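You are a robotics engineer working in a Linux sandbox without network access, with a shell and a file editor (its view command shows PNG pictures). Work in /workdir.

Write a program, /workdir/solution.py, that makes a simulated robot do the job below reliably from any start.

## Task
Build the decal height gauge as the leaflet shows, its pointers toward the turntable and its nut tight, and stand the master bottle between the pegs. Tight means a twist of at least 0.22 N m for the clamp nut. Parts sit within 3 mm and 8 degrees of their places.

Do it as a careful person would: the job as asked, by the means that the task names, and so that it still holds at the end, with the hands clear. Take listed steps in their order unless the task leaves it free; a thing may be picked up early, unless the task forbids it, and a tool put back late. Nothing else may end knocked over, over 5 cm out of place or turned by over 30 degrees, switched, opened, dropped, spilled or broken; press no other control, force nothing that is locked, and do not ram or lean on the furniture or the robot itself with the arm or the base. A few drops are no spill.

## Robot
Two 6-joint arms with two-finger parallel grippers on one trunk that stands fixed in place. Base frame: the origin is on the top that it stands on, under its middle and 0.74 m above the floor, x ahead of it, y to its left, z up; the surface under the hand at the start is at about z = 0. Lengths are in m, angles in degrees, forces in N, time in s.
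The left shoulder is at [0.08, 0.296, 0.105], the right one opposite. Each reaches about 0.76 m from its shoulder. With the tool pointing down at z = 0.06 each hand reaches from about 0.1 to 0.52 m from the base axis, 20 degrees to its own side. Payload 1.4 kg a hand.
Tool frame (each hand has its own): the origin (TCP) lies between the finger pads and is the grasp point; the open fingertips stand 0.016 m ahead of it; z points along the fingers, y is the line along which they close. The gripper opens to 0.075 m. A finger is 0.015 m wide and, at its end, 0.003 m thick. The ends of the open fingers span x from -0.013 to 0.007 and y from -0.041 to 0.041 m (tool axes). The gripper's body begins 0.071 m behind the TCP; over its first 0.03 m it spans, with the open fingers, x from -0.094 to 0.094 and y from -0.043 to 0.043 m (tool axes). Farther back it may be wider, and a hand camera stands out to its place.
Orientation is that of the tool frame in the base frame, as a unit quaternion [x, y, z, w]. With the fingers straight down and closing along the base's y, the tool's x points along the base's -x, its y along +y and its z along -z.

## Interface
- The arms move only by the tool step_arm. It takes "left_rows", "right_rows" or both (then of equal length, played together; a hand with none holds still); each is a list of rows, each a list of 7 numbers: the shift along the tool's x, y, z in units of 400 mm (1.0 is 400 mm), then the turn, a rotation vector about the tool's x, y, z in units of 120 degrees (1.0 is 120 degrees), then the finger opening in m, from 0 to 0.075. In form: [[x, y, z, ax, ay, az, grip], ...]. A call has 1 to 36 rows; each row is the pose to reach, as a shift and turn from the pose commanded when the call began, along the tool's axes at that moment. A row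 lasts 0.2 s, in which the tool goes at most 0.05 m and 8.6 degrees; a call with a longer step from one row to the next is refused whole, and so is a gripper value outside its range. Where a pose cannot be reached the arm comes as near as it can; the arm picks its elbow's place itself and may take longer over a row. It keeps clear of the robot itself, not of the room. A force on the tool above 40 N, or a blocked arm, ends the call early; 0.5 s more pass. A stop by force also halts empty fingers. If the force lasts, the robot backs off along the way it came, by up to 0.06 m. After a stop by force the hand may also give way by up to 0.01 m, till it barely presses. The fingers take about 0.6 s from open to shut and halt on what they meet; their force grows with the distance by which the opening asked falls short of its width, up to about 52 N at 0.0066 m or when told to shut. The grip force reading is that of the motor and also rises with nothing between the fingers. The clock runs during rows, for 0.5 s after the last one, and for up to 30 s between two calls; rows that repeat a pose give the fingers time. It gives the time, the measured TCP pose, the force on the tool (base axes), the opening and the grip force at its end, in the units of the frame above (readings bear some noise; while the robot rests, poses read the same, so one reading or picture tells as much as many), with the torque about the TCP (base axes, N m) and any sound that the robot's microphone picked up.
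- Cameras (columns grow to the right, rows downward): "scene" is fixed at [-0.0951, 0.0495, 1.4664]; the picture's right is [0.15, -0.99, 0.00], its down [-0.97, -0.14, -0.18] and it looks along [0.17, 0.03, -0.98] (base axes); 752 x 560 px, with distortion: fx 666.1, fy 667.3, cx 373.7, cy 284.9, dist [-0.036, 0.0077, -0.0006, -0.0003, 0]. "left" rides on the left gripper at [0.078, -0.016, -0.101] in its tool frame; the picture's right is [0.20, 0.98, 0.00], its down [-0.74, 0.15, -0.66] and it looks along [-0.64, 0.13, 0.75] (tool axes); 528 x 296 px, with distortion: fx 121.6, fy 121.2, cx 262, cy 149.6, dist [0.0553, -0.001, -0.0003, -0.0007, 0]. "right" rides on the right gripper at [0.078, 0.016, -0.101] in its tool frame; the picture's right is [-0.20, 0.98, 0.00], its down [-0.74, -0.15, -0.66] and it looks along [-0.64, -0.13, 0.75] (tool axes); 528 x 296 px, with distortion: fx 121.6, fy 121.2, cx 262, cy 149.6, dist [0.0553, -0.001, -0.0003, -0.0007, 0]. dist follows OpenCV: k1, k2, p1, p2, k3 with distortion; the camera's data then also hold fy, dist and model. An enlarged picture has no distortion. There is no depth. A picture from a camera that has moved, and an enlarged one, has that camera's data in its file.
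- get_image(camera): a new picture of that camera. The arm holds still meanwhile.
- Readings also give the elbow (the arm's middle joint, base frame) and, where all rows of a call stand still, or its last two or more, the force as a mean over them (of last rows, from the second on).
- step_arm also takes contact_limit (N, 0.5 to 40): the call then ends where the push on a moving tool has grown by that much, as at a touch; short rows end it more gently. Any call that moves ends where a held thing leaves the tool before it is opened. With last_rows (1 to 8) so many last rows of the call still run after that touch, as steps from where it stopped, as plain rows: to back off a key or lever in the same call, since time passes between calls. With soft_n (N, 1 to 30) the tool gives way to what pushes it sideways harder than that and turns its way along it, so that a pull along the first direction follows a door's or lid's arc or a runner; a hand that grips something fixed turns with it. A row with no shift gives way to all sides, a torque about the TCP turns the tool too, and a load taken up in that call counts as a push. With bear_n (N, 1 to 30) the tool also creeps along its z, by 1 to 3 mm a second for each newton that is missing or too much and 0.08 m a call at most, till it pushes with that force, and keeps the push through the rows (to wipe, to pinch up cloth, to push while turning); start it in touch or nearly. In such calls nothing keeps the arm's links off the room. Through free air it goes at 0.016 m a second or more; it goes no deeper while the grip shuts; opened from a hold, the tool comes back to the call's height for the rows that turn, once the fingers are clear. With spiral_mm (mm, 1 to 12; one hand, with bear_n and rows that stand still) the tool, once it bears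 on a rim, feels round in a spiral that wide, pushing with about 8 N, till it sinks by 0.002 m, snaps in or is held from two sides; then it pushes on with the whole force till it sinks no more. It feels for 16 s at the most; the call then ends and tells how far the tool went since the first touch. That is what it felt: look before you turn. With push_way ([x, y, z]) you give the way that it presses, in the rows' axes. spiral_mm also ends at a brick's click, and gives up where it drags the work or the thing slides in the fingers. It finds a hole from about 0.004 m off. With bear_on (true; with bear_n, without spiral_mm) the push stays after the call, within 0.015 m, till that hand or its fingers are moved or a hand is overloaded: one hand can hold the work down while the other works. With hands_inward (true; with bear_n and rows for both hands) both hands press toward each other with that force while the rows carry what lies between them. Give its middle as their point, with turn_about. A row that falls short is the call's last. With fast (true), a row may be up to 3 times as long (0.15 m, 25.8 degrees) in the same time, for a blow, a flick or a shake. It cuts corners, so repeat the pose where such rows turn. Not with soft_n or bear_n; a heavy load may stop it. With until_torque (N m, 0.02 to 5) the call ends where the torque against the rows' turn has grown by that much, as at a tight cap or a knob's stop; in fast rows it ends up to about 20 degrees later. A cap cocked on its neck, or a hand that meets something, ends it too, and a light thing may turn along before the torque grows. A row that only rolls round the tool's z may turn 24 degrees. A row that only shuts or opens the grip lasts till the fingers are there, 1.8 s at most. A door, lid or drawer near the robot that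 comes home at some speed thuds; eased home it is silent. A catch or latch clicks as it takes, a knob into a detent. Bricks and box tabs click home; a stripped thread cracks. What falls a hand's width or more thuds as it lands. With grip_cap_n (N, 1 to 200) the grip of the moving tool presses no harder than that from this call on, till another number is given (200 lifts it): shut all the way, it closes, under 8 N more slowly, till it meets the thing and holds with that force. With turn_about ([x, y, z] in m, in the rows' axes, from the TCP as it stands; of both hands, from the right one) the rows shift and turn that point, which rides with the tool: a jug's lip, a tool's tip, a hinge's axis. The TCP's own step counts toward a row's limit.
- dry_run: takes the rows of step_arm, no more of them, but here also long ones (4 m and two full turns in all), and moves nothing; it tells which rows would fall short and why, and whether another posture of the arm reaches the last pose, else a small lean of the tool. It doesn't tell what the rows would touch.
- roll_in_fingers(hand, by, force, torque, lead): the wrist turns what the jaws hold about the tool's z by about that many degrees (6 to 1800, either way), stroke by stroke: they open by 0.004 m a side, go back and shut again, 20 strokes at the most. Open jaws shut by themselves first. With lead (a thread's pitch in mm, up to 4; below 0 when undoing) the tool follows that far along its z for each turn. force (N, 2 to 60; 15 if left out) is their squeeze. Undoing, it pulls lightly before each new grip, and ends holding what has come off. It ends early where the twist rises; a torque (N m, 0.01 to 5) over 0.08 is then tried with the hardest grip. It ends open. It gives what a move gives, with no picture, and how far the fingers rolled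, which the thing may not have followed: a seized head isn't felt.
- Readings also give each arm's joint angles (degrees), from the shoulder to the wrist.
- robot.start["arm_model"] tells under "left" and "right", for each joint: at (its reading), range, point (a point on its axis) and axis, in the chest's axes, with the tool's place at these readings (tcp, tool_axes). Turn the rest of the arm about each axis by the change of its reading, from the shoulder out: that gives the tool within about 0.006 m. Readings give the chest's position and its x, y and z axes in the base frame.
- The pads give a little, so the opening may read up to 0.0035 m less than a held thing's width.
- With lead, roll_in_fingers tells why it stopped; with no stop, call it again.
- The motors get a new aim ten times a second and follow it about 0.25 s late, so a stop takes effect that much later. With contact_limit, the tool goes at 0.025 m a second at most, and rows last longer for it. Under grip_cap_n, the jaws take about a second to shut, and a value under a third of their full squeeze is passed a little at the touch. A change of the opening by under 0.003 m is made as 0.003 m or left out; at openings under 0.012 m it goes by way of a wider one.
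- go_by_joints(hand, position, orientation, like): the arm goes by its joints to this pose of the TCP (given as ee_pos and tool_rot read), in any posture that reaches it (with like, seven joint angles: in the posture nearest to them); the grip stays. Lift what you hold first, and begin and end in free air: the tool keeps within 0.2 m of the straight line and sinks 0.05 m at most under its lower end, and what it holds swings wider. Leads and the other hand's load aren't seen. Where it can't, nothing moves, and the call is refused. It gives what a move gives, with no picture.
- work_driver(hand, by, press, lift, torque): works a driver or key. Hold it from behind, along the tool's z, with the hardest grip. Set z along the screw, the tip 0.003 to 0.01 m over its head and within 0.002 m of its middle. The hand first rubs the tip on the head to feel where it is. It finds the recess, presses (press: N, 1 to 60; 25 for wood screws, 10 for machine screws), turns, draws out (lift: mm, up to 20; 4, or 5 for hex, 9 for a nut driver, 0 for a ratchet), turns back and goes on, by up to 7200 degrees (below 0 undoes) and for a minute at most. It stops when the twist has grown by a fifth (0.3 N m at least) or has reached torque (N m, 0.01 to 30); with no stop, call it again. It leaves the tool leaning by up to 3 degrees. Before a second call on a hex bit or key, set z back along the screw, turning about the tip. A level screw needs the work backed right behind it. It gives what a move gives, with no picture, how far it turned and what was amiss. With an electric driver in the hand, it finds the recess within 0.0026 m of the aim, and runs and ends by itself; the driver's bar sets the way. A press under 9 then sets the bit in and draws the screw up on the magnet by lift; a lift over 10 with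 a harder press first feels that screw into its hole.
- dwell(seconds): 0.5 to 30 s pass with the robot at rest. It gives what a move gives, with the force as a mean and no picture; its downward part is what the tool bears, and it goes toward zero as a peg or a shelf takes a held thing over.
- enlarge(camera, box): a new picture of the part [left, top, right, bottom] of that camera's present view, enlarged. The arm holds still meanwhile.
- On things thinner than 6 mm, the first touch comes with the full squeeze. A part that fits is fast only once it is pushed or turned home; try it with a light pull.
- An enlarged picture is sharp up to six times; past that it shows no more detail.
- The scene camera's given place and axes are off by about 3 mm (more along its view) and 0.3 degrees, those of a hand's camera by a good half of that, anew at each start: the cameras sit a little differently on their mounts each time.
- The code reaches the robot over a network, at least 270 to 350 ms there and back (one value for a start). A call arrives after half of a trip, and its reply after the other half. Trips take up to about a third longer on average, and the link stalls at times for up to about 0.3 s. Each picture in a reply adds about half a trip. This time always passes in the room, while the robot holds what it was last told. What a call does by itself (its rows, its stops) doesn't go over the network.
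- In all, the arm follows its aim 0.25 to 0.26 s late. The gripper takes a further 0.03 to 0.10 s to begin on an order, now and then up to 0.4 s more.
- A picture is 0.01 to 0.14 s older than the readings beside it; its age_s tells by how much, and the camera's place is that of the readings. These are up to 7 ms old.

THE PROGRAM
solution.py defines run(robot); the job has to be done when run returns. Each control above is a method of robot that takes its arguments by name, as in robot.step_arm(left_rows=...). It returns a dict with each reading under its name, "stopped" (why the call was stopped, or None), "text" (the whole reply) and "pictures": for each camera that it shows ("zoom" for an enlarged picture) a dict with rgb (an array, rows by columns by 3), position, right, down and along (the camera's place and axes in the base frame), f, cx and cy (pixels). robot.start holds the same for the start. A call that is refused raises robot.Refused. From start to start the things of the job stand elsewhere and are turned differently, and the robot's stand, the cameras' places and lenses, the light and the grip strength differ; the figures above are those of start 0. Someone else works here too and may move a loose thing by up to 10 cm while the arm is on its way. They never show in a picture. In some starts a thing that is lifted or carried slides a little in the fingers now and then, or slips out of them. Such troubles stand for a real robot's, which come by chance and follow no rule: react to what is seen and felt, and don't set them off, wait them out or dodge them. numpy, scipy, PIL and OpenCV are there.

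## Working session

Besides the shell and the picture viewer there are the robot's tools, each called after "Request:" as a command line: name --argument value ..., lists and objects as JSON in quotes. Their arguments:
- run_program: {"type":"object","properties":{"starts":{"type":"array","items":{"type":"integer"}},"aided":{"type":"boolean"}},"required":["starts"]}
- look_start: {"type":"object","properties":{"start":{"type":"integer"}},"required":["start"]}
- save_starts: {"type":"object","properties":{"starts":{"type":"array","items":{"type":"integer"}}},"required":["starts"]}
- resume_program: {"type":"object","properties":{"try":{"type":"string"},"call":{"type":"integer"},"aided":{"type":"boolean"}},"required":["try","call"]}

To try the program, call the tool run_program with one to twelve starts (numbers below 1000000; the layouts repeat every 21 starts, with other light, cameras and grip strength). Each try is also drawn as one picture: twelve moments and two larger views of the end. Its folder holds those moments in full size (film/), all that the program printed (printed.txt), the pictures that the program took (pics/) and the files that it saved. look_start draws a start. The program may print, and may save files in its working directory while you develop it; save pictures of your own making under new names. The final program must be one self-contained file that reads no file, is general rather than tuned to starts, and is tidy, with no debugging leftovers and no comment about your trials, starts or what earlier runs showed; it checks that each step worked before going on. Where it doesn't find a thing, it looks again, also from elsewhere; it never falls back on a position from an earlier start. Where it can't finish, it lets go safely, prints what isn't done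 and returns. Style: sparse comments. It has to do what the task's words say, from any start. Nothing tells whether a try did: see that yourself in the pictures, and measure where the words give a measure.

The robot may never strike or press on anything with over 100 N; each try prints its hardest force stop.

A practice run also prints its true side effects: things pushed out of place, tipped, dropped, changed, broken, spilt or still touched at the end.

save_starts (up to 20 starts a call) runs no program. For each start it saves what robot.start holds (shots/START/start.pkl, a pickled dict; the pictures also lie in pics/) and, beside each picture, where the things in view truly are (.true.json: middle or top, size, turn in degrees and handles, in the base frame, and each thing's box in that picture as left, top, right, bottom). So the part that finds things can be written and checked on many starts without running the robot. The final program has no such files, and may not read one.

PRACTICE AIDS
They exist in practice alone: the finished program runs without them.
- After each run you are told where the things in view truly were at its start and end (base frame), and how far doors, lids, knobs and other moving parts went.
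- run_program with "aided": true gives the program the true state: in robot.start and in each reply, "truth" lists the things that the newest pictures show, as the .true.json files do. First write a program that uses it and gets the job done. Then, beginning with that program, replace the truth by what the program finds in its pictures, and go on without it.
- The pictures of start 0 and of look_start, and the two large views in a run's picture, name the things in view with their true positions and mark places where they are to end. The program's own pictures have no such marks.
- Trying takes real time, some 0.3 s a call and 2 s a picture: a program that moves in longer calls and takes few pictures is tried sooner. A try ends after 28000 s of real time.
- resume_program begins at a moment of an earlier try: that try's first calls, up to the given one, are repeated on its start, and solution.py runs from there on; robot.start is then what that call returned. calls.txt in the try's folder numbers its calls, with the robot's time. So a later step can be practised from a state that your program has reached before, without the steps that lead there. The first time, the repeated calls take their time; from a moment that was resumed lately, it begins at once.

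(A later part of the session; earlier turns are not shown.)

```bash
cd /workdir; ls; wc -l src/*; cat resume.txt; cat build.py; cat src/a_kin.py src/b_shapes.py
```

```text
build.py
dev
pics
resume.txt
runs
shots
solution.py
src
start0
   141 src/a_kin.py
   174 src/b_shapes.py
   300 src/c_vision.py
   203 src/d_model.py
   223 src/e_sight.py
   153 src/f_arm.py
   250 src/g_room.py
   176 src/h_job.py
   267 src/i_build.py
   134 src/j_nut.py
  2021 total
023_start13/ck_0487*
import glob,sys
parts=[]
for f in sorted(glob.glob('/workdir/src/[a-z]_*.py'))+sys.argv[1:]:
    s=open(f).read()
    if '# ---\n' in s: s=s.split('# ---\n',1)[1]
    parts.append(s.strip('\n'))
open('/workdir/solution.py','w').write('\n\n\n'.join(parts)+'\n')
"""Builds the decal height gauge and stands the master bottle on its turntable."""
import math
from collections import namedtuple

import cv2
import numpy as np
from scipy.spatial.transform import Rotation

EX, EY, EZ = np.eye(3)
DEG = math.pi / 180
MM = 0.001


class Trouble(Exception):
    """A step did not work."""


# Geometry. Most of it takes single values and stacks of them alike.

def turns(axis, angle):
    c, s = np.cos(angle), np.sin(angle)
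    R = np.zeros(np.shape(angle) + (3, 3))
    i, j = (axis + 1) % 3, (axis + 2) % 3
    R[..., axis, axis] = 1
    R[..., i, i] = R[..., j, j] = c
    R[..., j, i], R[..., i, j] = s, -s
    return R


def pose(R=np.eye(3), p=(0, 0, 0)):
    T = np.zeros(np.broadcast_shapes(np.shape(R)[:-2], np.shape(p)[:-1]) + (4, 4))
    T[..., :3, :3], T[..., :3, 3], T[..., 3, 3] = R, p, 1
    return T


def shift(x=0.0, y=0.0, z=0.0):
    return pose(p=np.stack(np.broadcast_arrays(x, y, z), -1))


def spin(angle, axis=2):
    return pose(turns(axis, angle))


def inv(T):
    R = np.swapaxes(T[..., :3, :3], -1, -2)
    return pose(R, -(R @ T[..., :3, 3:])[..., 0])


def apply(T, P):
    return np.asarray(P) @ np.swapaxes(T[..., :3, :3], -1, -2) + (T[:3, 3] if T.ndim == 2 else T[..., None, :3, 3])


def rot(v):
    return cv2.Rodrigues(np.array(v, float))[0]


def rotvec(R):
    v = np.array([R[2, 1] - R[1, 2], R[0, 2] - R[2, 0], R[1, 0] - R[0, 1]]) / 2
    s = norm(v)
    return v * math.atan2(s, (R[0, 0] + R[1, 1] + R[2, 2] - 1) / 2) / s if s > 1e-12 else v


def from_quaternion(q):
    v = np.array(q[:3], float)
    return rot(v * 2 * math.atan2(norm(v), q[3]) / max(norm(v), 1e-12))


def twist(x):
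    return pose(rot(x[3:]), x[:3])


def screw(T):
    """Carries a small motion (shift, turn) out of the frame T into the frame that T is given in."""
    A = np.zeros((6, 6))
    A[:3, :3] = A[3:, 3:] = T[:3, :3]
    A[:3, 3:] = np.cross(T[:3, 3], T[:3, :3].T).T
    return A


def norm(v):
    return np.sqrt(np.square(v).sum(-1))


def wrap(a, period=2 * math.pi):
    return (a + period / 2) % period - period / 2


def yaw_of(T):
    return math.atan2(T[1, 0], T[0, 0])


def spread(shift_mm, turn_deg):
    return np.concatenate([np.broadcast_to(shift_mm, 3) * MM, np.broadcast_to(turn_deg, 3) * DEG])


# The arms' kinematics.

SIDE = {'left': 1.0, 'right': -1.0}
UPPER, FORE, FORE_UP, WRIST, HAND, HAND_OFF = 0.264, 0.245, 0.06, 0.074, 0.1663, 0.044
JOINT_AXES = (2, 1, 1, 1, 2, 0)
JOINT_PLACES = ((0, 0, 0), (0.02, 0, 0), (0, 0, UPPER), (FORE, 0, FORE_UP), (WRIST, 0, 0), (0, 0, 0))
TOOL = pose(turns(1, math.pi / 2), (HAND, 0, -HAND_OFF))


def links(q):
    """The frames of five links and the tool, seen from the arm's root."""
    frames = [spin(q[..., 0])]
    for j in range(1, 6):
        frames.append(frames[-1] @ pose(turns(JOINT_AXES[j], q[..., j]), JOINT_PLACES[j]))
    frames[5] = frames[5] @ TOOL
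    return np.stack(frames, -3)


def joint_lines(frames):
    return frames[[0, 1, 2, 3, 4, 4], :3, 3], frames[[0, 1, 2, 3, 4, 4], :3, JOINT_AXES]


def jacobian(frames, point):
    P, A = joint_lines(frames)
    return np.vstack([np.cross(A, point - P).T, A.T])


def solve_joints(T):
    """Joint angles for a tool pose seen from the root, whatever their limits; NaN where it is out of reach."""
    wrist = T @ inv(TOOL)
    w = wrist[..., :3, 3]
    swing, out = np.arctan2(w[..., 1], w[..., 0]), norm(w[..., :2])
    M = turns(2, -swing) @ wrist[..., :3, :3]
    pitch = wrap(np.arctan2(-M[..., 2, 0], M[..., 0, 0]) - math.pi / 2) + math.pi / 2
    r, z = out - 0.02 - WRIST * np.cos(pitch), w[..., 2] + WRIST * np.sin(pitch)
    d, fore = np.hypot(r, z), math.hypot(FORE, FORE_UP)
    with np.errstate(invalid='ignore'):
        upper = np.arctan2(r, z) - np.arccos((UPPER ** 2 + d * d - fore ** 2) / (2 * UPPER * d))
    lower = math.atan2(FORE_UP, FORE) - np.arctan2(z - UPPER * np.cos(upper), r - UPPER * np.sin(upper))
    return np.stack([swing, upper, lower - upper, pitch - lower, np.arcsin(np.clip(M[..., 1, 0], -1, 1)),
                     np.arctan2(-M[..., 1, 2], M[..., 1, 1])], -1)


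def aimed(heading, tilt):
    """The tool's turn with fingers down, closing across the heading, their tips leaning that way by the tilt."""
    return spin(heading) @ spin(math.pi - tilt, 1)
from a_kin import *
# ---
# Shapes, in mm. A part's origin is on its axis, at its foot.

def lathe(profile, n=32):
    """Faces swept by a (radius, height) outline that runs outward, upward, then inward; n = 4 gives a square."""
    angles = (np.arange(n + 1) + 0.5) * 2 * math.pi / n
    ring = np.stack([np.cos(angles), np.sin(angles)], 1) * (math.sqrt(2) if n == 4 else 1)
    faces = []
    for (r0, z0), (r1, z1) in zip(profile, profile[1:]):
        for u, v in zip(ring, ring[1:]):
            quad = [(*(v * r0), z0), (*(v * r1), z1), (*(u * r1), z1), (*(u * r0), z0)]
            faces.append(np.array(quad[:3] if r0 == 0 else quad[:2] + quad[3:] if r1 == 0 else quad))
    return faces


def tube(outer, inner, z0, z1, cut_out, cut_in, n=32):
    profile = [(inner + cut_in, z0), (outer - cut_out, z0), (outer, z0 + cut_out), (outer, z1 - cut_out),
               (outer - cut_out, z1), (inner + cut_in, z1), (inner, z1 - cut_in), (inner, z0 + cut_in),
               (inner + cut_in, z0)]
    return lathe([p for p, q in zip(profile, [None] + profile) if p != q], n)


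def loft(rings):
    rings = [np.array(ring, float) for ring in rings]
    walls = [np.array([a[i - 1], a[i], b[i], b[i - 1]]) for a, b in zip(rings, rings[1:]) for i in range(len(a))]
    return walls + [rings[-1], rings[0][::-1]]


def prism(outline, z0, z1):
    return loft([[(x, y, z) for x, y in outline] for z in (z0, z1)])


def block(x0, x1, y0, y1, z0, z1):
    return prism([(x0, y0), (x1, y0), (x1, y1), (x0, y1)], z0, z1)


def moved(faces, T):
    return [apply(T, f) for f in faces]


class Shape:
    """Faces that hide what lies behind them, edges that may show in a picture, and points spread over the skin."""

    def __init__(self, *bodies, marks=()):
        triangles, edges = [], []
        for k, faces in enumerate(bodies + tuple(marks)):
            shared = {}
            for f in faces:
                normal = np.cross(f, np.roll(f, -1, 0)).sum(0)
                if k < len(bodies):
                    triangles += [f[[0, i, i + 1]] for i in range(1, len(f) - 1)]
                corners = [tuple(p) for p in np.round(f, 3) + 0.0]
                for a, b in zip(corners, corners[1:] + corners[:1]):
                    shared.setdefault((min(a, b), max(a, b)), []).append(normal / norm(normal))
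            edges += [[a, b, *n] for (a, b), n in shared.items() if len(n) == 2 and n[0] @ n[1] < 0.9999]
        edges = np.array(edges)
        self.triangles = V = np.array(triangles) * MM
        self.a, self.b, self.n0, self.n1 = edges[:, 0] * MM, edges[:, 1] * MM, edges[:, 2], edges[:, 3]
        self.bend = np.arccos(np.clip((self.n0 * self.n1).sum(1), -1, 1))
        self.low, self.high = V.min((0, 1)), V.max((0, 1))
        self.middle = (self.low + self.high) / 2
        self.radius = norm(V - self.middle).max()
        area = np.cross(V[:, 1] - V[:, 0], V[:, 2] - V[:, 0])
        dice = np.random.default_rng(0)
        k = np.searchsorted(np.cumsum(norm(area)), (np.arange(240) + 0.5) / 240 * norm(area).sum())
        self.skin = (V[k] * dice.dirichlet([2, 2, 2], len(k))[..., None]).sum(1)
        self.skin_normals = area[k] / norm(area[k])[:, None]


def box(x0, x1, y0, y1, z0, z1):
    return (x0 + x1) / 2, (y0 + y1) / 2, (z0 + z1) / 2, (x1 - x0) / 2, (y1 - y0) / 2, (z1 - z0) / 2, 0


def drum(r, z0, z1, x=0):
    return x, 0, (z0 + z1) / 2, r, r, (z1 - z0) / 2, 1


class Kind:
    """A sort of thing: its look, a spot that shows well, rough solids, symmetry (0 folds: round), rests and grips."""

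    def __init__(self, shape, colour, spot, solids, folds=0, two_sided=False, rests=(), width=0, grips=(), floor=0,
                 weight=0.2):
        self.shape, self.colour, self.folds, self.two_sided = shape, colour, folds, two_sided
        self.spot, self.spot_size = np.array(spot[:3]) * MM, spot[3] * MM
        self.solids = np.array(solids, float) * ([MM] * 6 + [1])
        self.height = shape.high[2]
        self.rests = [np.eye(4)] + [shift(z=z * MM) @ spin(tip * DEG, axis) @ shift(z=-at * MM)
                                    for axis, tip, at, z in rests]
        self.width, self.floor, self.weight = width * MM, floor * MM, weight
        self.grips = [(ahead * MM, z * MM, heading * DEG) for ahead, z, heading in grips]


def ring(colour, outer, inner, height, cut_out=0.5, cut_in=1.0, marks=()):
    return Kind(Shape(tube(outer, inner, 0, height, cut_out, cut_in), marks=marks), colour, (0, 0, 0.6 * height, 1.2 * outer),
                [drum(outer, 0, height)], 0, True, [(1, 90, height / 2, outer)], 2 * outer,
                [(0, min(height - 6, 0.65 * height), 0)])


SPINDLE, SOCKET, PEG_CIRCLE = 40, -68, 43
SPACERS = {'yellow': 16, 'green': 28, 'orange': 46, 'purple': 20}
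QUARTERS = spin(np.arange(4) * math.pi / 2)


def make_kinds():
    slab = loft([[(x * (110 - cut), y * (70 - cut), z) for x, y in ((-1, -1), (1, -1), (1, 1), (-1, 1))]
                 for cut, z in ((0, 0.6), (0, 11.2), (0.8, 12))])
    screw_head = lathe([(0, 0), (4.6, 0), (4.6, 0.3), (0, 0.31)], 16)
    plate = Shape(slab, moved(lathe([(0, 0), (6, 0), (6, 32.4), (4.4, 34), (0, 34)], 24), shift(SPINDLE)),
                  moved(tube(18, 8.3, -2, 32, 0, 1.2, 4), shift(SOCKET)),
                  marks=[moved(screw_head, shift(x, y, 12.6)) for x in (-98, 98) for y in (-58, 58)])
    hole = moved(lathe([(5.8, 14), (4.9, 14.01), (4.3, 13.4), (4.3, 12)], 16), shift(PEG_CIRCLE))
    spoke = [(20.2, -11, 0), (55, -11, 0), (55, 0, 0), (55, 11, 0), (20.2, 11, 0), (18.6, 13.5, 0), (16.3, 16.3, 0), (13.5, 18.6, 0)]
    star = apply(QUARTERS, spoke).reshape(-1, 3)
    bore = star / norm(star)[:, None]
    rings = (11.4 * bore, star, star + 14 * EZ, 11.4 * bore + 14 * EZ, 10.4 * bore + 13 * EZ, 10.4 * bore + EZ, 11.4 * bore)
    cross = Shape(loft(rings)[:-2], marks=[moved(hole, T) for T in QUARTERS])
    peg = Shape(lathe([(0, 0), (3, 0), (4, 1), (4, 11), (7, 11), (7, 22.6), (4.5, 27), (0, 27)], 24))
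    column = Shape(lathe([(0, 0), (6.8, 0), (8, 1.2), (8, 20)], 4), lathe([(0, 19), (15, 19), (15, 24), (0, 24)]),
                   lathe([(6, 23), (6, 177), (4, 181), (0, 181)], 4),
                   lathe([(4, 180), (4, 204.8), (2.8, 206), (0, 206)], 24))
    pointer = Shape(tube(15, 6.35, 0, 12, 0, 1.5, 4), prism([(14, -8.2), (54, -3), (64, 0), (54, 3), (14, 8.2)], 3, 9))
    nut = Shape(lathe([(4.9, 0), (9.3, 0), (9.3, 6.2), (17.7, 6.2), (17.7, 20), (4.9, 20), (4.9, 0)]))
    bottle = Shape(lathe([(0, 0), (31.5, 0), (33.3, 3), (35.6, 40), (39.7, 120), (40.6, 148), (39.3, 160), (35.3, 168),
                          (31, 171.7), (26, 174.3), (16.6, 178.3), (16.6, 207.5), (0, 207.5)], 40))
    lean = spin(-60.7 * DEG, 0)
    leaflet = Shape(moved(block(-210, 210, -308, 0, -2, 0), lean), marks=[moved(block(-191, -83, -85, -13, 0, 0.1), lean)])
    leaflet.skin = apply(lean, [(x, y, 0) for x in (-186, -175, -165, -92) for y in range(-78, -15, 6)]) * MM
    leaflet.skin_normals = np.tile(lean[:3, 2], (len(leaflet.skin), 1))
    kinds = {
        'plate': Kind(plate, 'blue', (0, 0, 12, 80), [box(-110, 110, -70, 70, 0, 12), drum(6, 0, 34, SPINDLE),
                                      box(SOCKET - 18, SOCKET + 18, -18, 18, 0, 32)], 1),
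        'leaflet': Kind(leaflet, 'blue', (-137, -24, 43, 55), [box(-210, 210, -200, -z * 151 / 269, z, z + 15) for z in range(0, 270, 15)], 1),
        'rack': Kind(Shape(block(-95, 95, -20, 20, 0, 14)), 'wood', (0, 0, 14, 50), [box(-95, 95, -20, 20, 0, 14)], 2),
        'holder': Kind(Shape(block(-40, 40, -25, 25, 0, 5), tube(20, 8.4, -2, 26, 0, 1.5, 4)), 'wood',
                       (0, 0, 12, 32), [box(-40, 40, -25, 25, 0, 6), box(-20, 20, -20, 20, 0, 26)], 2),
        'bottle': Kind(bottle, 'red', (0, 0, 130, 55), [drum(36, 0, 45), drum(40.6, 45, 168), drum(33, 168, 176), drum(16.6, 176, 208)],
                       rests=[(1, 87.1, 100, 38.6)], width=33, grips=[(0, 190, 0)], floor=179, weight=2.5),
        'bush': ring('bronze', 10, 6.4, 22, 0.8, 0.8),
        'bearing': ring('steel', 22, 10.4, 11, marks=[lathe([(21, 3.85), (22, 3.85), (22, 7.15), (21, 7.15)])]),
        'cross': Kind(cross, 'black', (0, 0, 12, 40), [drum(23, 0, 14), box(-55, 55, -11, 11, 0, 14), box(-11, 11, -55, 55, 0, 14)], 4,
                      width=47.5, grips=[(0, 7, 45)]),
        'peg': Kind(peg, 'white', (0, 0, 20, 9), [drum(4, 0, 11), drum(7, 11, 27)], rests=[(1, 90, 13.5, 7), (1, 180, 0, 27)],
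                    width=14, grips=[(0, 18, 0)], floor=11),
        'column': Kind(column, 'steel', (0, 0, 24, 16), [box(-8, 8, -8, 8, 0, 19), drum(15, 19, 24), box(-6, 6, -6, 6, 24, 181),
                                         drum(4, 181, 206)], 4, rests=[(1, 93.3, 103, 10.3)], width=12,
                       grips=[(0, 163, 0), (0, 140, 0), (0, 110, 0)], weight=1.1),
        'washer': ring('steel', 15, 4.6, 9),
        'nut': Kind(nut, 'black', (0, 0, 16, 20), [drum(10, 0, 6), drum(18, 6, 20)], rests=[(1, 180, 0, 20), (1, 90, 13, 17.6)],
                    width=36, grips=[(0, 14, 0)], floor=2)}
    for colour, height in SPACERS.items():
        kinds[colour + ' spacer'] = ring(colour, 13, 9.05, height)
        kinds[colour + ' pointer'] = Kind(pointer, colour, (10, 0, 9, 22), [box(-15, 15, -15, 15, 0, 12), box(15, 40, -8, 8, 3, 9),
                                                            box(40, 64, -5, 5, 3, 9)], 1, True, [(0, 90, 6, 15)],
                                          30, [(0, 6, 0), (0, 6, 180), (-16, 6, 90), (-16, 6, -90)])
    return kinds


KINDS = make_kinds()

# Cuts through a finger, in the tool's frame: z, from x, to x, inner y, outer y.
FINGER = np.array([(-61, -76, 5.9, 4.5, 25), (-42.6, -58, 5.9, 3.3, 20.3), (-12.5, -30, 5.9, 1.2, 7.55),
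                   (0.4, -17.4, 5.9, 0.15, 5.3), (14.8, -4.8, 5.9, 0.25, 2.75)])
FINGER_RINGS = np.array([[(x0, y0, z), (x1, y0, z), (x1, y1, z), (x0, y1, z)] for z, x0, x1, y0, y1 in FINGER])
FINGERS = {side: Shape(loft(FINGER_RINGS[:, ::side] * [1, side, 1])) for side in (1, -1)}
PALM = Shape(block(-95, 8, -43, 43, -85, -59))


def clearance(points, T, solids):
    """How far each point lies from the nearest of the solids that stand at T; below zero within them."""
    d = np.abs(apply(inv(T), points)[..., None, :] - solids[:, :3])
    d[..., :2] = np.where(solids[:, 6:] > 0, norm(d[..., :2])[..., None] * [1, 0], d[..., :2])
    d -= solids[:, 3:6]
    return (norm(np.maximum(d, 0)) + np.minimum(d.max(-1), 0)).min(-1)
```

```bash
cd /workdir; cat src/f_arm.py src/g_room.py
```

```text
from e_sight import *
# ---
OPEN = 0.075
PAD = np.array([-0.002, 0, 0.008])  # Where the pads hold a part, in the tool's frame.


def between(A, B, shares):
    turn = rotvec(B[:3, :3] @ A[:3, :3].T)
    return np.array([pose(rot(turn * s) @ A[:3, :3], A[:3, 3] + (B[:3, 3] - A[:3, 3]) * s) for s in shares])


def effort(path):
    """For each step of a joint path, the share of a row that it takes."""
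    T = links(path)[:, 5]
    turn = np.arccos(np.clip(((T[1:, :3, :3] * T[:-1, :3, :3]).sum((1, 2)) - 1) / 2, -1, 1))
    return np.max([norm(np.diff(T[:, :3, 3], axis=0)) / 0.04, turn / (7 * DEG),
                   np.abs(np.diff(path, axis=0)).max(1) / (8 * DEG)], 0)


def paced(path, pace=1.0):
    """Rows along a joint path that start and stop gently."""
    done = np.concatenate([[0], np.cumsum(effort(path) + 1e-9)]) / pace
    count = math.ceil(done[-1] + 1.8)
    speed = np.minimum(np.minimum(np.arange(1, count + 1), np.arange(count, 0, -1)) / 2.8, 1)
    return np.stack([np.interp(np.cumsum(speed) / speed.sum() * done[-1], done, joint) for joint in path.T], 1)


class Arm(ArmModel):
    """Moves an arm. Its joints stick, so fine moves shake their aims by about as much as they lag."""
    SHAKE = np.array([1, 1, -1, 1, -1, 1])
    STIFFNESS = np.array([80, 80, 65, 10, 10, 10])

    def __init__(self, belief, hand, robot):
        super().__init__(belief, hand, robot.start)
        self.robot, self.other, self.reply = robot, None, robot.start
        self.aim, self.droop, self.sure = self.q.copy(), np.array([0, 0.2, 0.2, 0, 0, 0]) * DEG, False
        self.grip, self.load, self.parked, self.exit = OPEN, None, False, None

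    @property
    def angles(self):
        return self.q + self.offsets(self.q, self.lean)

    @property
    def slack(self):
        """How far the joints lag behind their aims; they stick the harder the more they carry."""
        return ([0.3, 0.35, 0.3, 0.7, 0.7, 0.75] + np.abs(self.loads(self.q)) * [0, 0.12, 0.13, 0.15, 0.15, 0]) * DEG

    def give(self, q):
        """How far the joints yield to each newton that the fingers carry."""
        frames = links(q)
        return -jacobian(frames, apply(frames[5], PAD))[2] / self.STIFFNESS

    @property
    def resting(self):
        """The readings at which the present aim would leave the arm if nothing held it back."""
        return self.aim + self.droop + self.payload * self.give(self.q)

    @property
    def goal(self):
        return self.resting + self.offsets(self.resting, 0)

    def hull(self, frames):
        """Balls that the other arm keeps clear of: centres and radii."""
        return np.vstack([np.c_[self.balls(frames), self.radii][self.radii > 0.015],
                          np.c_[apply(frames[5], [(-0.04, 0, -0.06), (0, 0, -0.02)]), [0.075, 0.055]]])

    def solve(self, T):
        return solve_joints(inv(self.root.pose) @ T)

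    def leeway(self, angles):
        """How far the nearest joint is from its end; below zero where out of reach."""
        q = angles - self.belief.x[self.zeros]
        return np.nan_to_num(np.minimum(q - self.low, self.high - q).min(-1), nan=-1)

    def aims_for(self, path):
        return path - self.droop - [self.offsets(q, 0) + self.payload * self.give(q) for q in path - self.belief.x[self.zeros]]

    def hear(self, reply):
        for arm in self, self.other:
            arm.take_reading(reply)
            arm.reply, arm.lean = reply, np.clip((arm.resting - arm.q) / arm.slack, -1, 1)

    def play(self, aims, grip=None, **options):
        """Runs through joint aims, a row each; False if the robot cut that short."""
        aims, self.parked = np.clip(aims, self.low, self.high), False
        self.grip = self.grip if grip is None else float(np.clip(grip, 0, OPEN))
        steps = np.ceil(effort(np.vstack([self.aim, aims])) / 1.2 + 1e-6).astype(int)
        aims = np.vstack([np.linspace(b, a, n, endpoint=False)[::-1] for a, b, n in zip([self.aim, *aims], aims, steps)])
        for part in np.array_split(aims, math.ceil(len(aims) / 36)):
            rows = [[*(T[:3, 3] / 0.4).tolist(), *(rotvec(T[:3, :3]) / (120 * DEG)).tolist(), self.grip]
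                    for T in inv(links(self.aim)[5]) @ links(part)[:, 5]]
            self.aim = part[-1]
            self.hear(self.robot.step_arm(**{self.hand + '_rows': rows}, **options))
            if self.reply['stopped'] or 'out of reach' in self.reply['text']:
                self.aim, self.sure = self.q.copy(), False
                return False
        return True

    def take_aim(self):
        """In free air: tells the robot the aim outright, as rows only add to the aim that it has."""
        q, s = np.clip(self.aim, self.low + DEG, self.high - DEG), self.side
        T = self.origin @ links(q)[5]
        like = np.array([-s * q[0], q[1], 0, q[2] + 90 * DEG, q[3], s * q[4] + 90 * DEG, -s * q[5]]) / DEG
        try:
            reply = self.robot.go_by_joints(hand=self.hand, position=T[:3, 3].tolist(), like=like.tolist(),
                                            orientation=Rotation.from_matrix(T[:3, :3]).as_quat().tolist())
        except self.robot.Refused:
            return
        self.aim, self.sure = q, True
        self.hear(reply)

    def follow(self, legs, grip=None):
        rows = np.vstack([paced(leg) for leg in legs])
        return self.play(self.aims_for(rows), grip)

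    def line(self, T, count):
        """Joint angles along the straight way of the tool from its aim to a pose."""
        path = self.solve(between(self.root.pose @ links(self.goal)[5], T, np.arange(count + 1) / count))
        if self.leeway(path[1:]).min() < -1.5 * DEG:
            raise Trouble(f'the {self.hand} hand cannot reach that far')
        return path

    def slide(self, path, start=1.2, calm=8):
        """Follows a path a row a step with shaking aims, then lets the shaking die away."""
        aims = self.aims_for(path)
        size = np.concatenate([np.full(len(aims), start), np.linspace(1.5, 0.55, calm)])
        signs = np.where(np.arange(len(size))[::-1] // 2 % 2, -1, 1)
        aims = np.vstack([aims, np.repeat(aims[-1:], calm + 1, 0)])
        return self.play(aims + np.append(size * signs, 0)[:, None] * self.slack * self.SHAKE)

    def glide(self, T, speed=0.035, free=True):
        """Takes the tool straight to a pose; in free air it learns how far the joints rest off their aims."""
        here = self.root.pose @ links(self.goal)[5]
        rows = max(norm(T[:3, 3] - here[:3, 3]) / (0.2 * speed), norm(rotvec(T[:3, :3] @ here[:3, :3].T)) / (4 * DEG))
        done = self.slide(self.line(T, math.ceil(rows + 0.01))[1:], calm=14 if free else 10)
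        if done and free:
            if self.load:
                give, doubt = self.give(self.q), 0.05 + 0.3 * self.load.kind.weight
                self.payload += give @ (self.q - self.resting) / (give @ give + (0.2 * DEG / doubt) ** 2)
            self.droop += 0.3 * np.clip(self.q - self.resting, -DEG, DEG)
        return done

    def sweep(self, path, grip=None, **options):
        """Sets the grip, then follows a path a row a step, each joint's aim as far ahead as the joint lags."""
        aims = self.aims_for(path)
        lead = 0.8 * self.slack * np.clip(np.diff(aims, axis=0) / norm(np.diff(aims, axis=0))[:, None] / 0.06, -1, 1)
        return self.play(np.vstack([self.aim, aims[1:] + lead]), grip, **options)

    def dart(self, T, pace=0.6):
        return self.play(self.aims_for(paced(self.line(T, 12), pace)))

    def set_grip(self, width, **options):
        return self.play([self.aim] * 2, width, **options)
from f_arm import *
# ---
class Room:
    """All that one arm must keep clear of."""
    MARGIN = 0.018

    def __init__(self, sight, arm, ceiling=0.0, alone=False):
        self.arm, self.ceiling = arm, ceiling
        self.things = [(thing, thing.pose, thing.middle) for thing in sight.known() if thing is not arm.load]
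        self.walls = inv(sight.plate.pose)
        self.balls = POST if alone else np.vstack([POST, arm.other.hull(arm.other.frames)])
        self.margins = np.where(arm.ball_links == 5, 3 * MM, 9 * MM)

    def to_things(self, points, radii, lowered=0.0):
        least = np.minimum(points[..., 2] - radii - self.ceiling + lowered, 0.06)
        seen = apply(self.walls, points)
        least = np.minimum(least, np.minimum(BENCH[1, 0] - seen[..., 0], seen[..., 1] - BENCH[0, 1]) - radii - 0.006)
        radii = np.broadcast_to(radii, least.shape)
        flat, low, high = points.reshape(-1, 3), points.min((0, 1)) - 0.1, points.max((0, 1)) + 0.1
        for thing, T, middle in self.things:
            size = thing.kind.shape.radius
            if (middle > low - size).all() and (middle < high + size).all():
                near = (np.square(flat - middle).sum(1).reshape(least.shape) < np.square(radii + size + 0.03))
                gaps = clearance(points[near], T, thing.kind.solids) - radii[near] - thing.vague
                least[near] = np.minimum(least[near], gaps)
        return least.min(1)

    @staticmethod
    def to_balls(points, radii, centres, sizes):
        square = np.square(points).sum(-1)[..., None] + np.square(centres).sum(-1)[..., None, :]
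        square -= 2 * points @ np.swapaxes(centres, -1, -2)
        return (np.sqrt(np.maximum(square, 0)) - sizes - radii[:, None]).min((1, 2))

    def gaps(self, angles, gap, load=None, coarse=False):
        """For each posture the least room about the arm, its fingers at that gap and the points that they hold."""
        arm, link = self.arm, self.arm.ball_links
        frames = arm.root.pose @ links(angles)
        balls, radii = arm.balls(frames), arm.radii + self.margins
        finger = FINGER_POINTS[::3 if coarse else 1] + [0, gap / 2, 0]
        tips = apply(frames[:, 5], np.vstack([finger, finger * [1, -1, 1]] + ([] if load is None else [load])))
        high = balls[:, link > 1], radii[link > 1]
        hand = np.hstack([balls[:, link > 3], tips[:, ::5]]), np.append(radii[link > 3], 0 * tips[0, ::5, 0] + 0.008)
        upper = balls[:, link == 1], radii[link == 1], self.ceiling
        return np.min([self.to_things(*high), self.to_things(*upper), self.to_things(tips, 0.0),
                       self.to_balls(*high, self.balls[:, :3], self.balls[:, 3]),
                       self.to_balls(*hand, self.balls[:, :3], self.balls[:, 3]),
                       self.to_balls(*hand, balls[:, link < 2], arm.radii[link < 2]),
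                       self.to_balls(hand[0][:, 4:], hand[1][4:], balls[:, link == 2], arm.radii[link == 2]) + 0.02,
                       norm(frames[:, 4, :2, 3] - frames[:, 0, :2, 3]) - 0.07], 0)

    def path(self, start, end, gap):
        """Corners of a free way between two postures, or None."""
        arm, dice = self.arm, np.random.default_rng(1)
        load = arm.load and apply(inv(arm.pose) @ arm.load.pose, arm.load.kind.shape.skin[::1 if arm.load.kind.height > 0.1 else 4])
        ends = np.array([start, end])
        tight, weights = self.gaps(ends, gap, load, True) - 0.002, np.array([0.35, 0.4, 0.35, 0.22, 0.17, 0.08])

        def far(a, b):
            return norm((a - b) * weights)

        def free(a, b):
            way = np.linspace(a, b, int(far(a, b) / 0.012) + 2)
            for part in (way[2::5], way) if len(way) > 10 else (way,):
                need = np.minimum((tight + 0.12 * far(part[:, None], ends)).min(1), self.MARGIN)
                if (self.gaps(part, gap, load, True) < need).any():
                    return False
            return True

        def raised(angles, by):
            T = shift(z=by) @ links(angles)[5]
            for lean in np.arange(0, 70, 5) * DEG:
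                higher = solve_joints(pose(rot(-lean * turns(2, angles[0])[:, 1]) @ T[:3, :3], T[:3, 3]))
                if arm.leeway(higher) > 2 * DEG:
                    return higher
            return angles

        def shortened(way):
            short = [way[0]]
            while len(way) > 1:
                way = way[next((k for k in range(len(way) - 1, 1, -1) if free(way[0], way[k])), 1):]
                short.append(way[0])
            return short

        if free(start, end):
            return [start, end]
        heights = links(ends)[:, 5, 2, 3] + arm.origin[2, 3]
        for level in (0.09, 0.13, 0.18, 0.25, 0.32, 0.4, 0.48):
            way = [start, *(raised(a, max(level - z, 0.02)) for a, z in zip(ends, heights)), end]
            if all(free(a, b) for a, b in zip(way, way[1:])):
                return shortened(way)
        trees = [[start]], [[end]]
        for k in range(1200):
            grown, other = trees[k % 2], trees[1 - k % 2]
            if k % 3:
                aim = grown[dice.integers(len(grown))][-1] + dice.normal(0, 0.35, 6)
            else:
                aim = dice.uniform(arm.low, arm.high)
            branch = min(grown, key=lambda way: far(way[-1], aim))
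            step = branch[-1] + (aim - branch[-1]) * min(1.0, dice.uniform(0.04, 0.25) / far(aim, branch[-1]))
            if arm.leeway(step) > 2 * DEG and free(branch[-1], step):
                grown.append(branch + [step])
                meeting = min(other, key=lambda way: far(way[-1], step))
                if free(step, meeting[-1]):
                    return shortened((grown[-1] + meeting[::-1])[::-1 if k % 2 else 1])
        return None


class Station:
    """Where a part rests, on what, how far it must rise to come free, and whether it is threaded on the column."""

    def __init__(self, local, parent=None, depth=0.0, threaded=False):
        self.local, self.parent, self.depth, self.threaded = local, parent, depth, threaded

    def at(self, height):
        return (self.parent.pose if self.parent else np.eye(4)) @ shift(z=height) @ self.local

    def height_of(self, T):
        return float((self.at(1) - self.at(0))[:3, 3] @ (T - self.at(0))[:3, 3])


Stance = namedtuple('Stance', 'cost tool short rise')
TILTS = np.array([-32, -24, -12, 0, 10, 20, 28, 35, 42, 47, 51, 57, 66, 78, 90, 102, 114, 122, -43, -57]) * DEG
SPARE = 0.005  # Between an open finger and its part.
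FINGER_END = (FINGER_RINGS[:, :2].reshape(-1, 3) + [0.6, 0, 1]) * MM - PAD


def grasps(kind, T):
    """Poses of the tool in the frame of a part that rests as at T, but for the part's symmetry."""
    found, up = {}, T[2, :3]
    for k, (ahead, z, heading) in enumerate(kind.grips):
        for tilt in TILTS:
            R = aimed(heading, tilt)
            height = max(z, kind.floor + 2 * MM - (FINGER_END @ R[2, :3]).min())
            tool = spin(heading) @ shift(ahead, 0, height) @ aimed(0, tilt) @ shift(*-PAD)
            if up[2] < 0.9:
                tools = [tool for tool in copies(kind, T, tool) @ tool if abs((T @ tool)[2, 1]) < 0.1]
                if not tools:
                    continue
                tool = min(tools, key=lambda tool: (T @ tool)[2, 2])
                sunk = T[2, 3] + (kind.shape.a @ up).min() + 2 * MM - apply(T @ tool, FINGER_END + PAD)[:, 2].min()
                tool = shift(*up * max(sunk, 0)) @ tool
            if height < kind.height + 4.5 * MM:
                found[k, tilt] = tool
    return found


def copies(kind, T, tool):
    """The turns about its axis that leave a part alike; of a lying round one, those that keep the jaws level."""
    if kind.folds or abs(T[2, 2]) > 0.9:
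        return spin(np.arange(kind.folds or 24) * 2 * math.pi / (kind.folds or 24))
    return spin(math.atan2(T[2, 1], T[2, 0]) - math.atan2(tool[1, 1], tool[0, 1]) + np.array([1, -1]) * math.pi / 2)


def stances(room, kind, stations, tools):
    """For each station, and each grasp that works there, the best way to hold the tool."""
    arm, rows = room.arm, []
    for n, station in enumerate(stations):
        rest = station.at(0)
        top = apply(rest, kind.shape.a)[:, 2].max()
        for key, base in tools.items():
            for tool in copies(kind, rest, base) @ base:
                T, short = rest @ tool, 0.0
                if abs(T[2, 1]) > 0.1 or T[2, 2] > 0.1:
                    continue
                if station.threaded and T[2, 2] < -0.45:
                    palm = apply(tool, (0, 0, -0.059))
                    headroom = palm[2] + (palm[:2] @ tool[:2, 2] + 0.004 * abs(T[2, 0])) / T[2, 2] - 0.008
                    short = max(0.0, station.depth - headroom)
                tips = T[2, 3] + ((FINGER_END + PAD) @ T[2, :3]).min()
                rows.append((n, key, tool, T, short, max(station.depth + 0.02, top + 0.012 - tips)))
    best = [{} for _ in stations]
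    if not rows:
        return best
    T = np.array([row[3] for row in rows])
    short, rise = np.array([row[4:] for row in rows]).T
    angles = arm.solve(shift(z=np.stack([short, (short + rise) / 2, rise], 1)) @ T[:, None])
    leeway = arm.leeway(angles).min(1)
    ok = np.flatnonzero((leeway > 2.5 * DEG) & (np.abs(angles[:, :, 4]) < 70 * DEG).all(1))
    for part in np.array_split(ok, len(ok) // 100 + 1) if len(ok) else ():
        gaps = room.gaps(angles[part].reshape(-1, 6), kind.width + 2 * SPARE).reshape(-1, 3).min(1)
        for i, gap in zip(part[gaps > 0.6 * MM], gaps[gaps > 0.6 * MM]):
            n, key, tool, T = rows[i][:4]
            stretch = norm(links(angles[i, 2])[3, :3, 3]) / (UPPER + math.hypot(FORE, FORE_UP) + 0.02)
            cost = (0.15 * max(0.0, 10 - leeway[i] / DEG) + 0.7 * max(0.0, 2 - gap / MM) + short[i] / 0.03
                    + 0.5 * abs(angles[i, 0, 4]) + 0.25 * abs(angles[i, 0, 5]) + 1.2 * abs(T[2, 0] + 0.15) ** 2
                    + 15 * max(0.0, stretch - 0.85) + 1.5 * (kind.grips[key[0]][0] != 0)
                    + 400 * norm(np.cross(apply(T, PAD) - apply(stations[n].at(0), kind.shape.middle), EZ)) ** 2)
            if key not in best[n] or cost < best[n][key].cost:
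                best[n][key] = Stance(cost, tool, short[i], rise[i])
    return best


Move = namedtuple('Move', 'cost arm key pick place station')


def cheapest(moves):
    return min(moves, key=lambda move: move.cost, default=Move(math.inf, *[None] * 5))


def best_move(arm, picks, places, station):
    return cheapest(Move(picks[key].cost + places[key].cost, arm, key, picks[key], places[key], station) for key in places)


def free_stations(sight, room, thing, rest):
    """Free places on the bench, in several turns, where a part may be put down to be taken anew."""
    kind, dice = thing.kind, np.random.default_rng(2)
    points = ground((0.3, 0), (0.3, 0.45), 0.03, 0.03).reshape(-1, 3)
    points = points[sight.on_bench(points, 0.06)]
    points = points[dice.permutation(len(points))]
    roots = np.array([arm.origin[:2, 3] for arm in sight.arms])
    reach = norm(points[:, None, :2] - roots)
    points = points[(reach.min(1) > 0.19) & (norm(points[:, :2]) > 0.12)]
    points = points[np.argsort(norm(points[:, None, :2] - roots).max(1) + dice.uniform(0, 0.15, len(points)))]
    stations, centred = [], shift(*-apply(rest, kind.shape.middle) * [1, 1, 0]) @ rest
    folds = kind.folds if rest[2, 2] > 0.9 else 1
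    yaws = np.arange(0, 360 / folds, 30) * DEG if folds else [0.0]
    for yaw in yaws:
        T = shift(points[:, 0], points[:, 1]) @ spin(yaw) @ centred
        outline = apply(T, kind.shape.skin[::8]) * [1, 1, 0] + [0, 0, 0.006]
        free = (room.to_things(outline, 0.0, 1.0) > 0.02) & sight.on_bench(outline, 0.03).all(1)
        stations += [Station(U) for U in T[free][:max(5, 24 // len(yaws))]]
    return stations


def plan_move(sight, thing, source, target, shunned=()):
    """The next move that brings a part nearer its station: there, or to a free place from which it can get there."""
    kind, lying = thing.kind, source.at(0)[2, 2] < 0.9
    tools, rooms = grasps(kind, source.at(0)), [Room(sight, arm, alone=True) for arm in sight.arms]
    picks = [stances(room, kind, [source], tools)[0] for room in rooms]
    for room, pick in zip(rooms, picks):
        room.things = [entry for entry in room.things if entry[0] is not thing]
        for move in shunned:
            if move.arm is room.arm and move.key in pick:
                pick[move.key] = pick[move.key]._replace(cost=pick[move.key].cost + 1.5)

    def moves(picks, stations, tools):
        places = [stances(room, kind, stations, {key: tools[key] for key in pick}) for room, pick in zip(rooms, picks)]
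        return [cheapest(best_move(room.arm, pick, place[n], station) for room, pick, place in zip(rooms, picks, places))
                for n, station in enumerate(stations)]

    best = moves(picks, [target], tools)[0]
    for rest in kind.rests[:2 if lying else 1]:
        if best.cost > 8:
            stations, next_tools = free_stations(sight, rooms[0], thing, rest), grasps(kind, rest)
            ends = [stances(room, kind, [target], next_tools)[0] for room in rooms]
            for first, second in zip(moves(picks, stations, tools), moves(ends, stations, next_tools)):
                best = cheapest([best, first._replace(cost=first.cost + second.cost + 2)])
    if best.cost == math.inf:
        raise Trouble(f'no way to move the {thing.name}')
    return best
```

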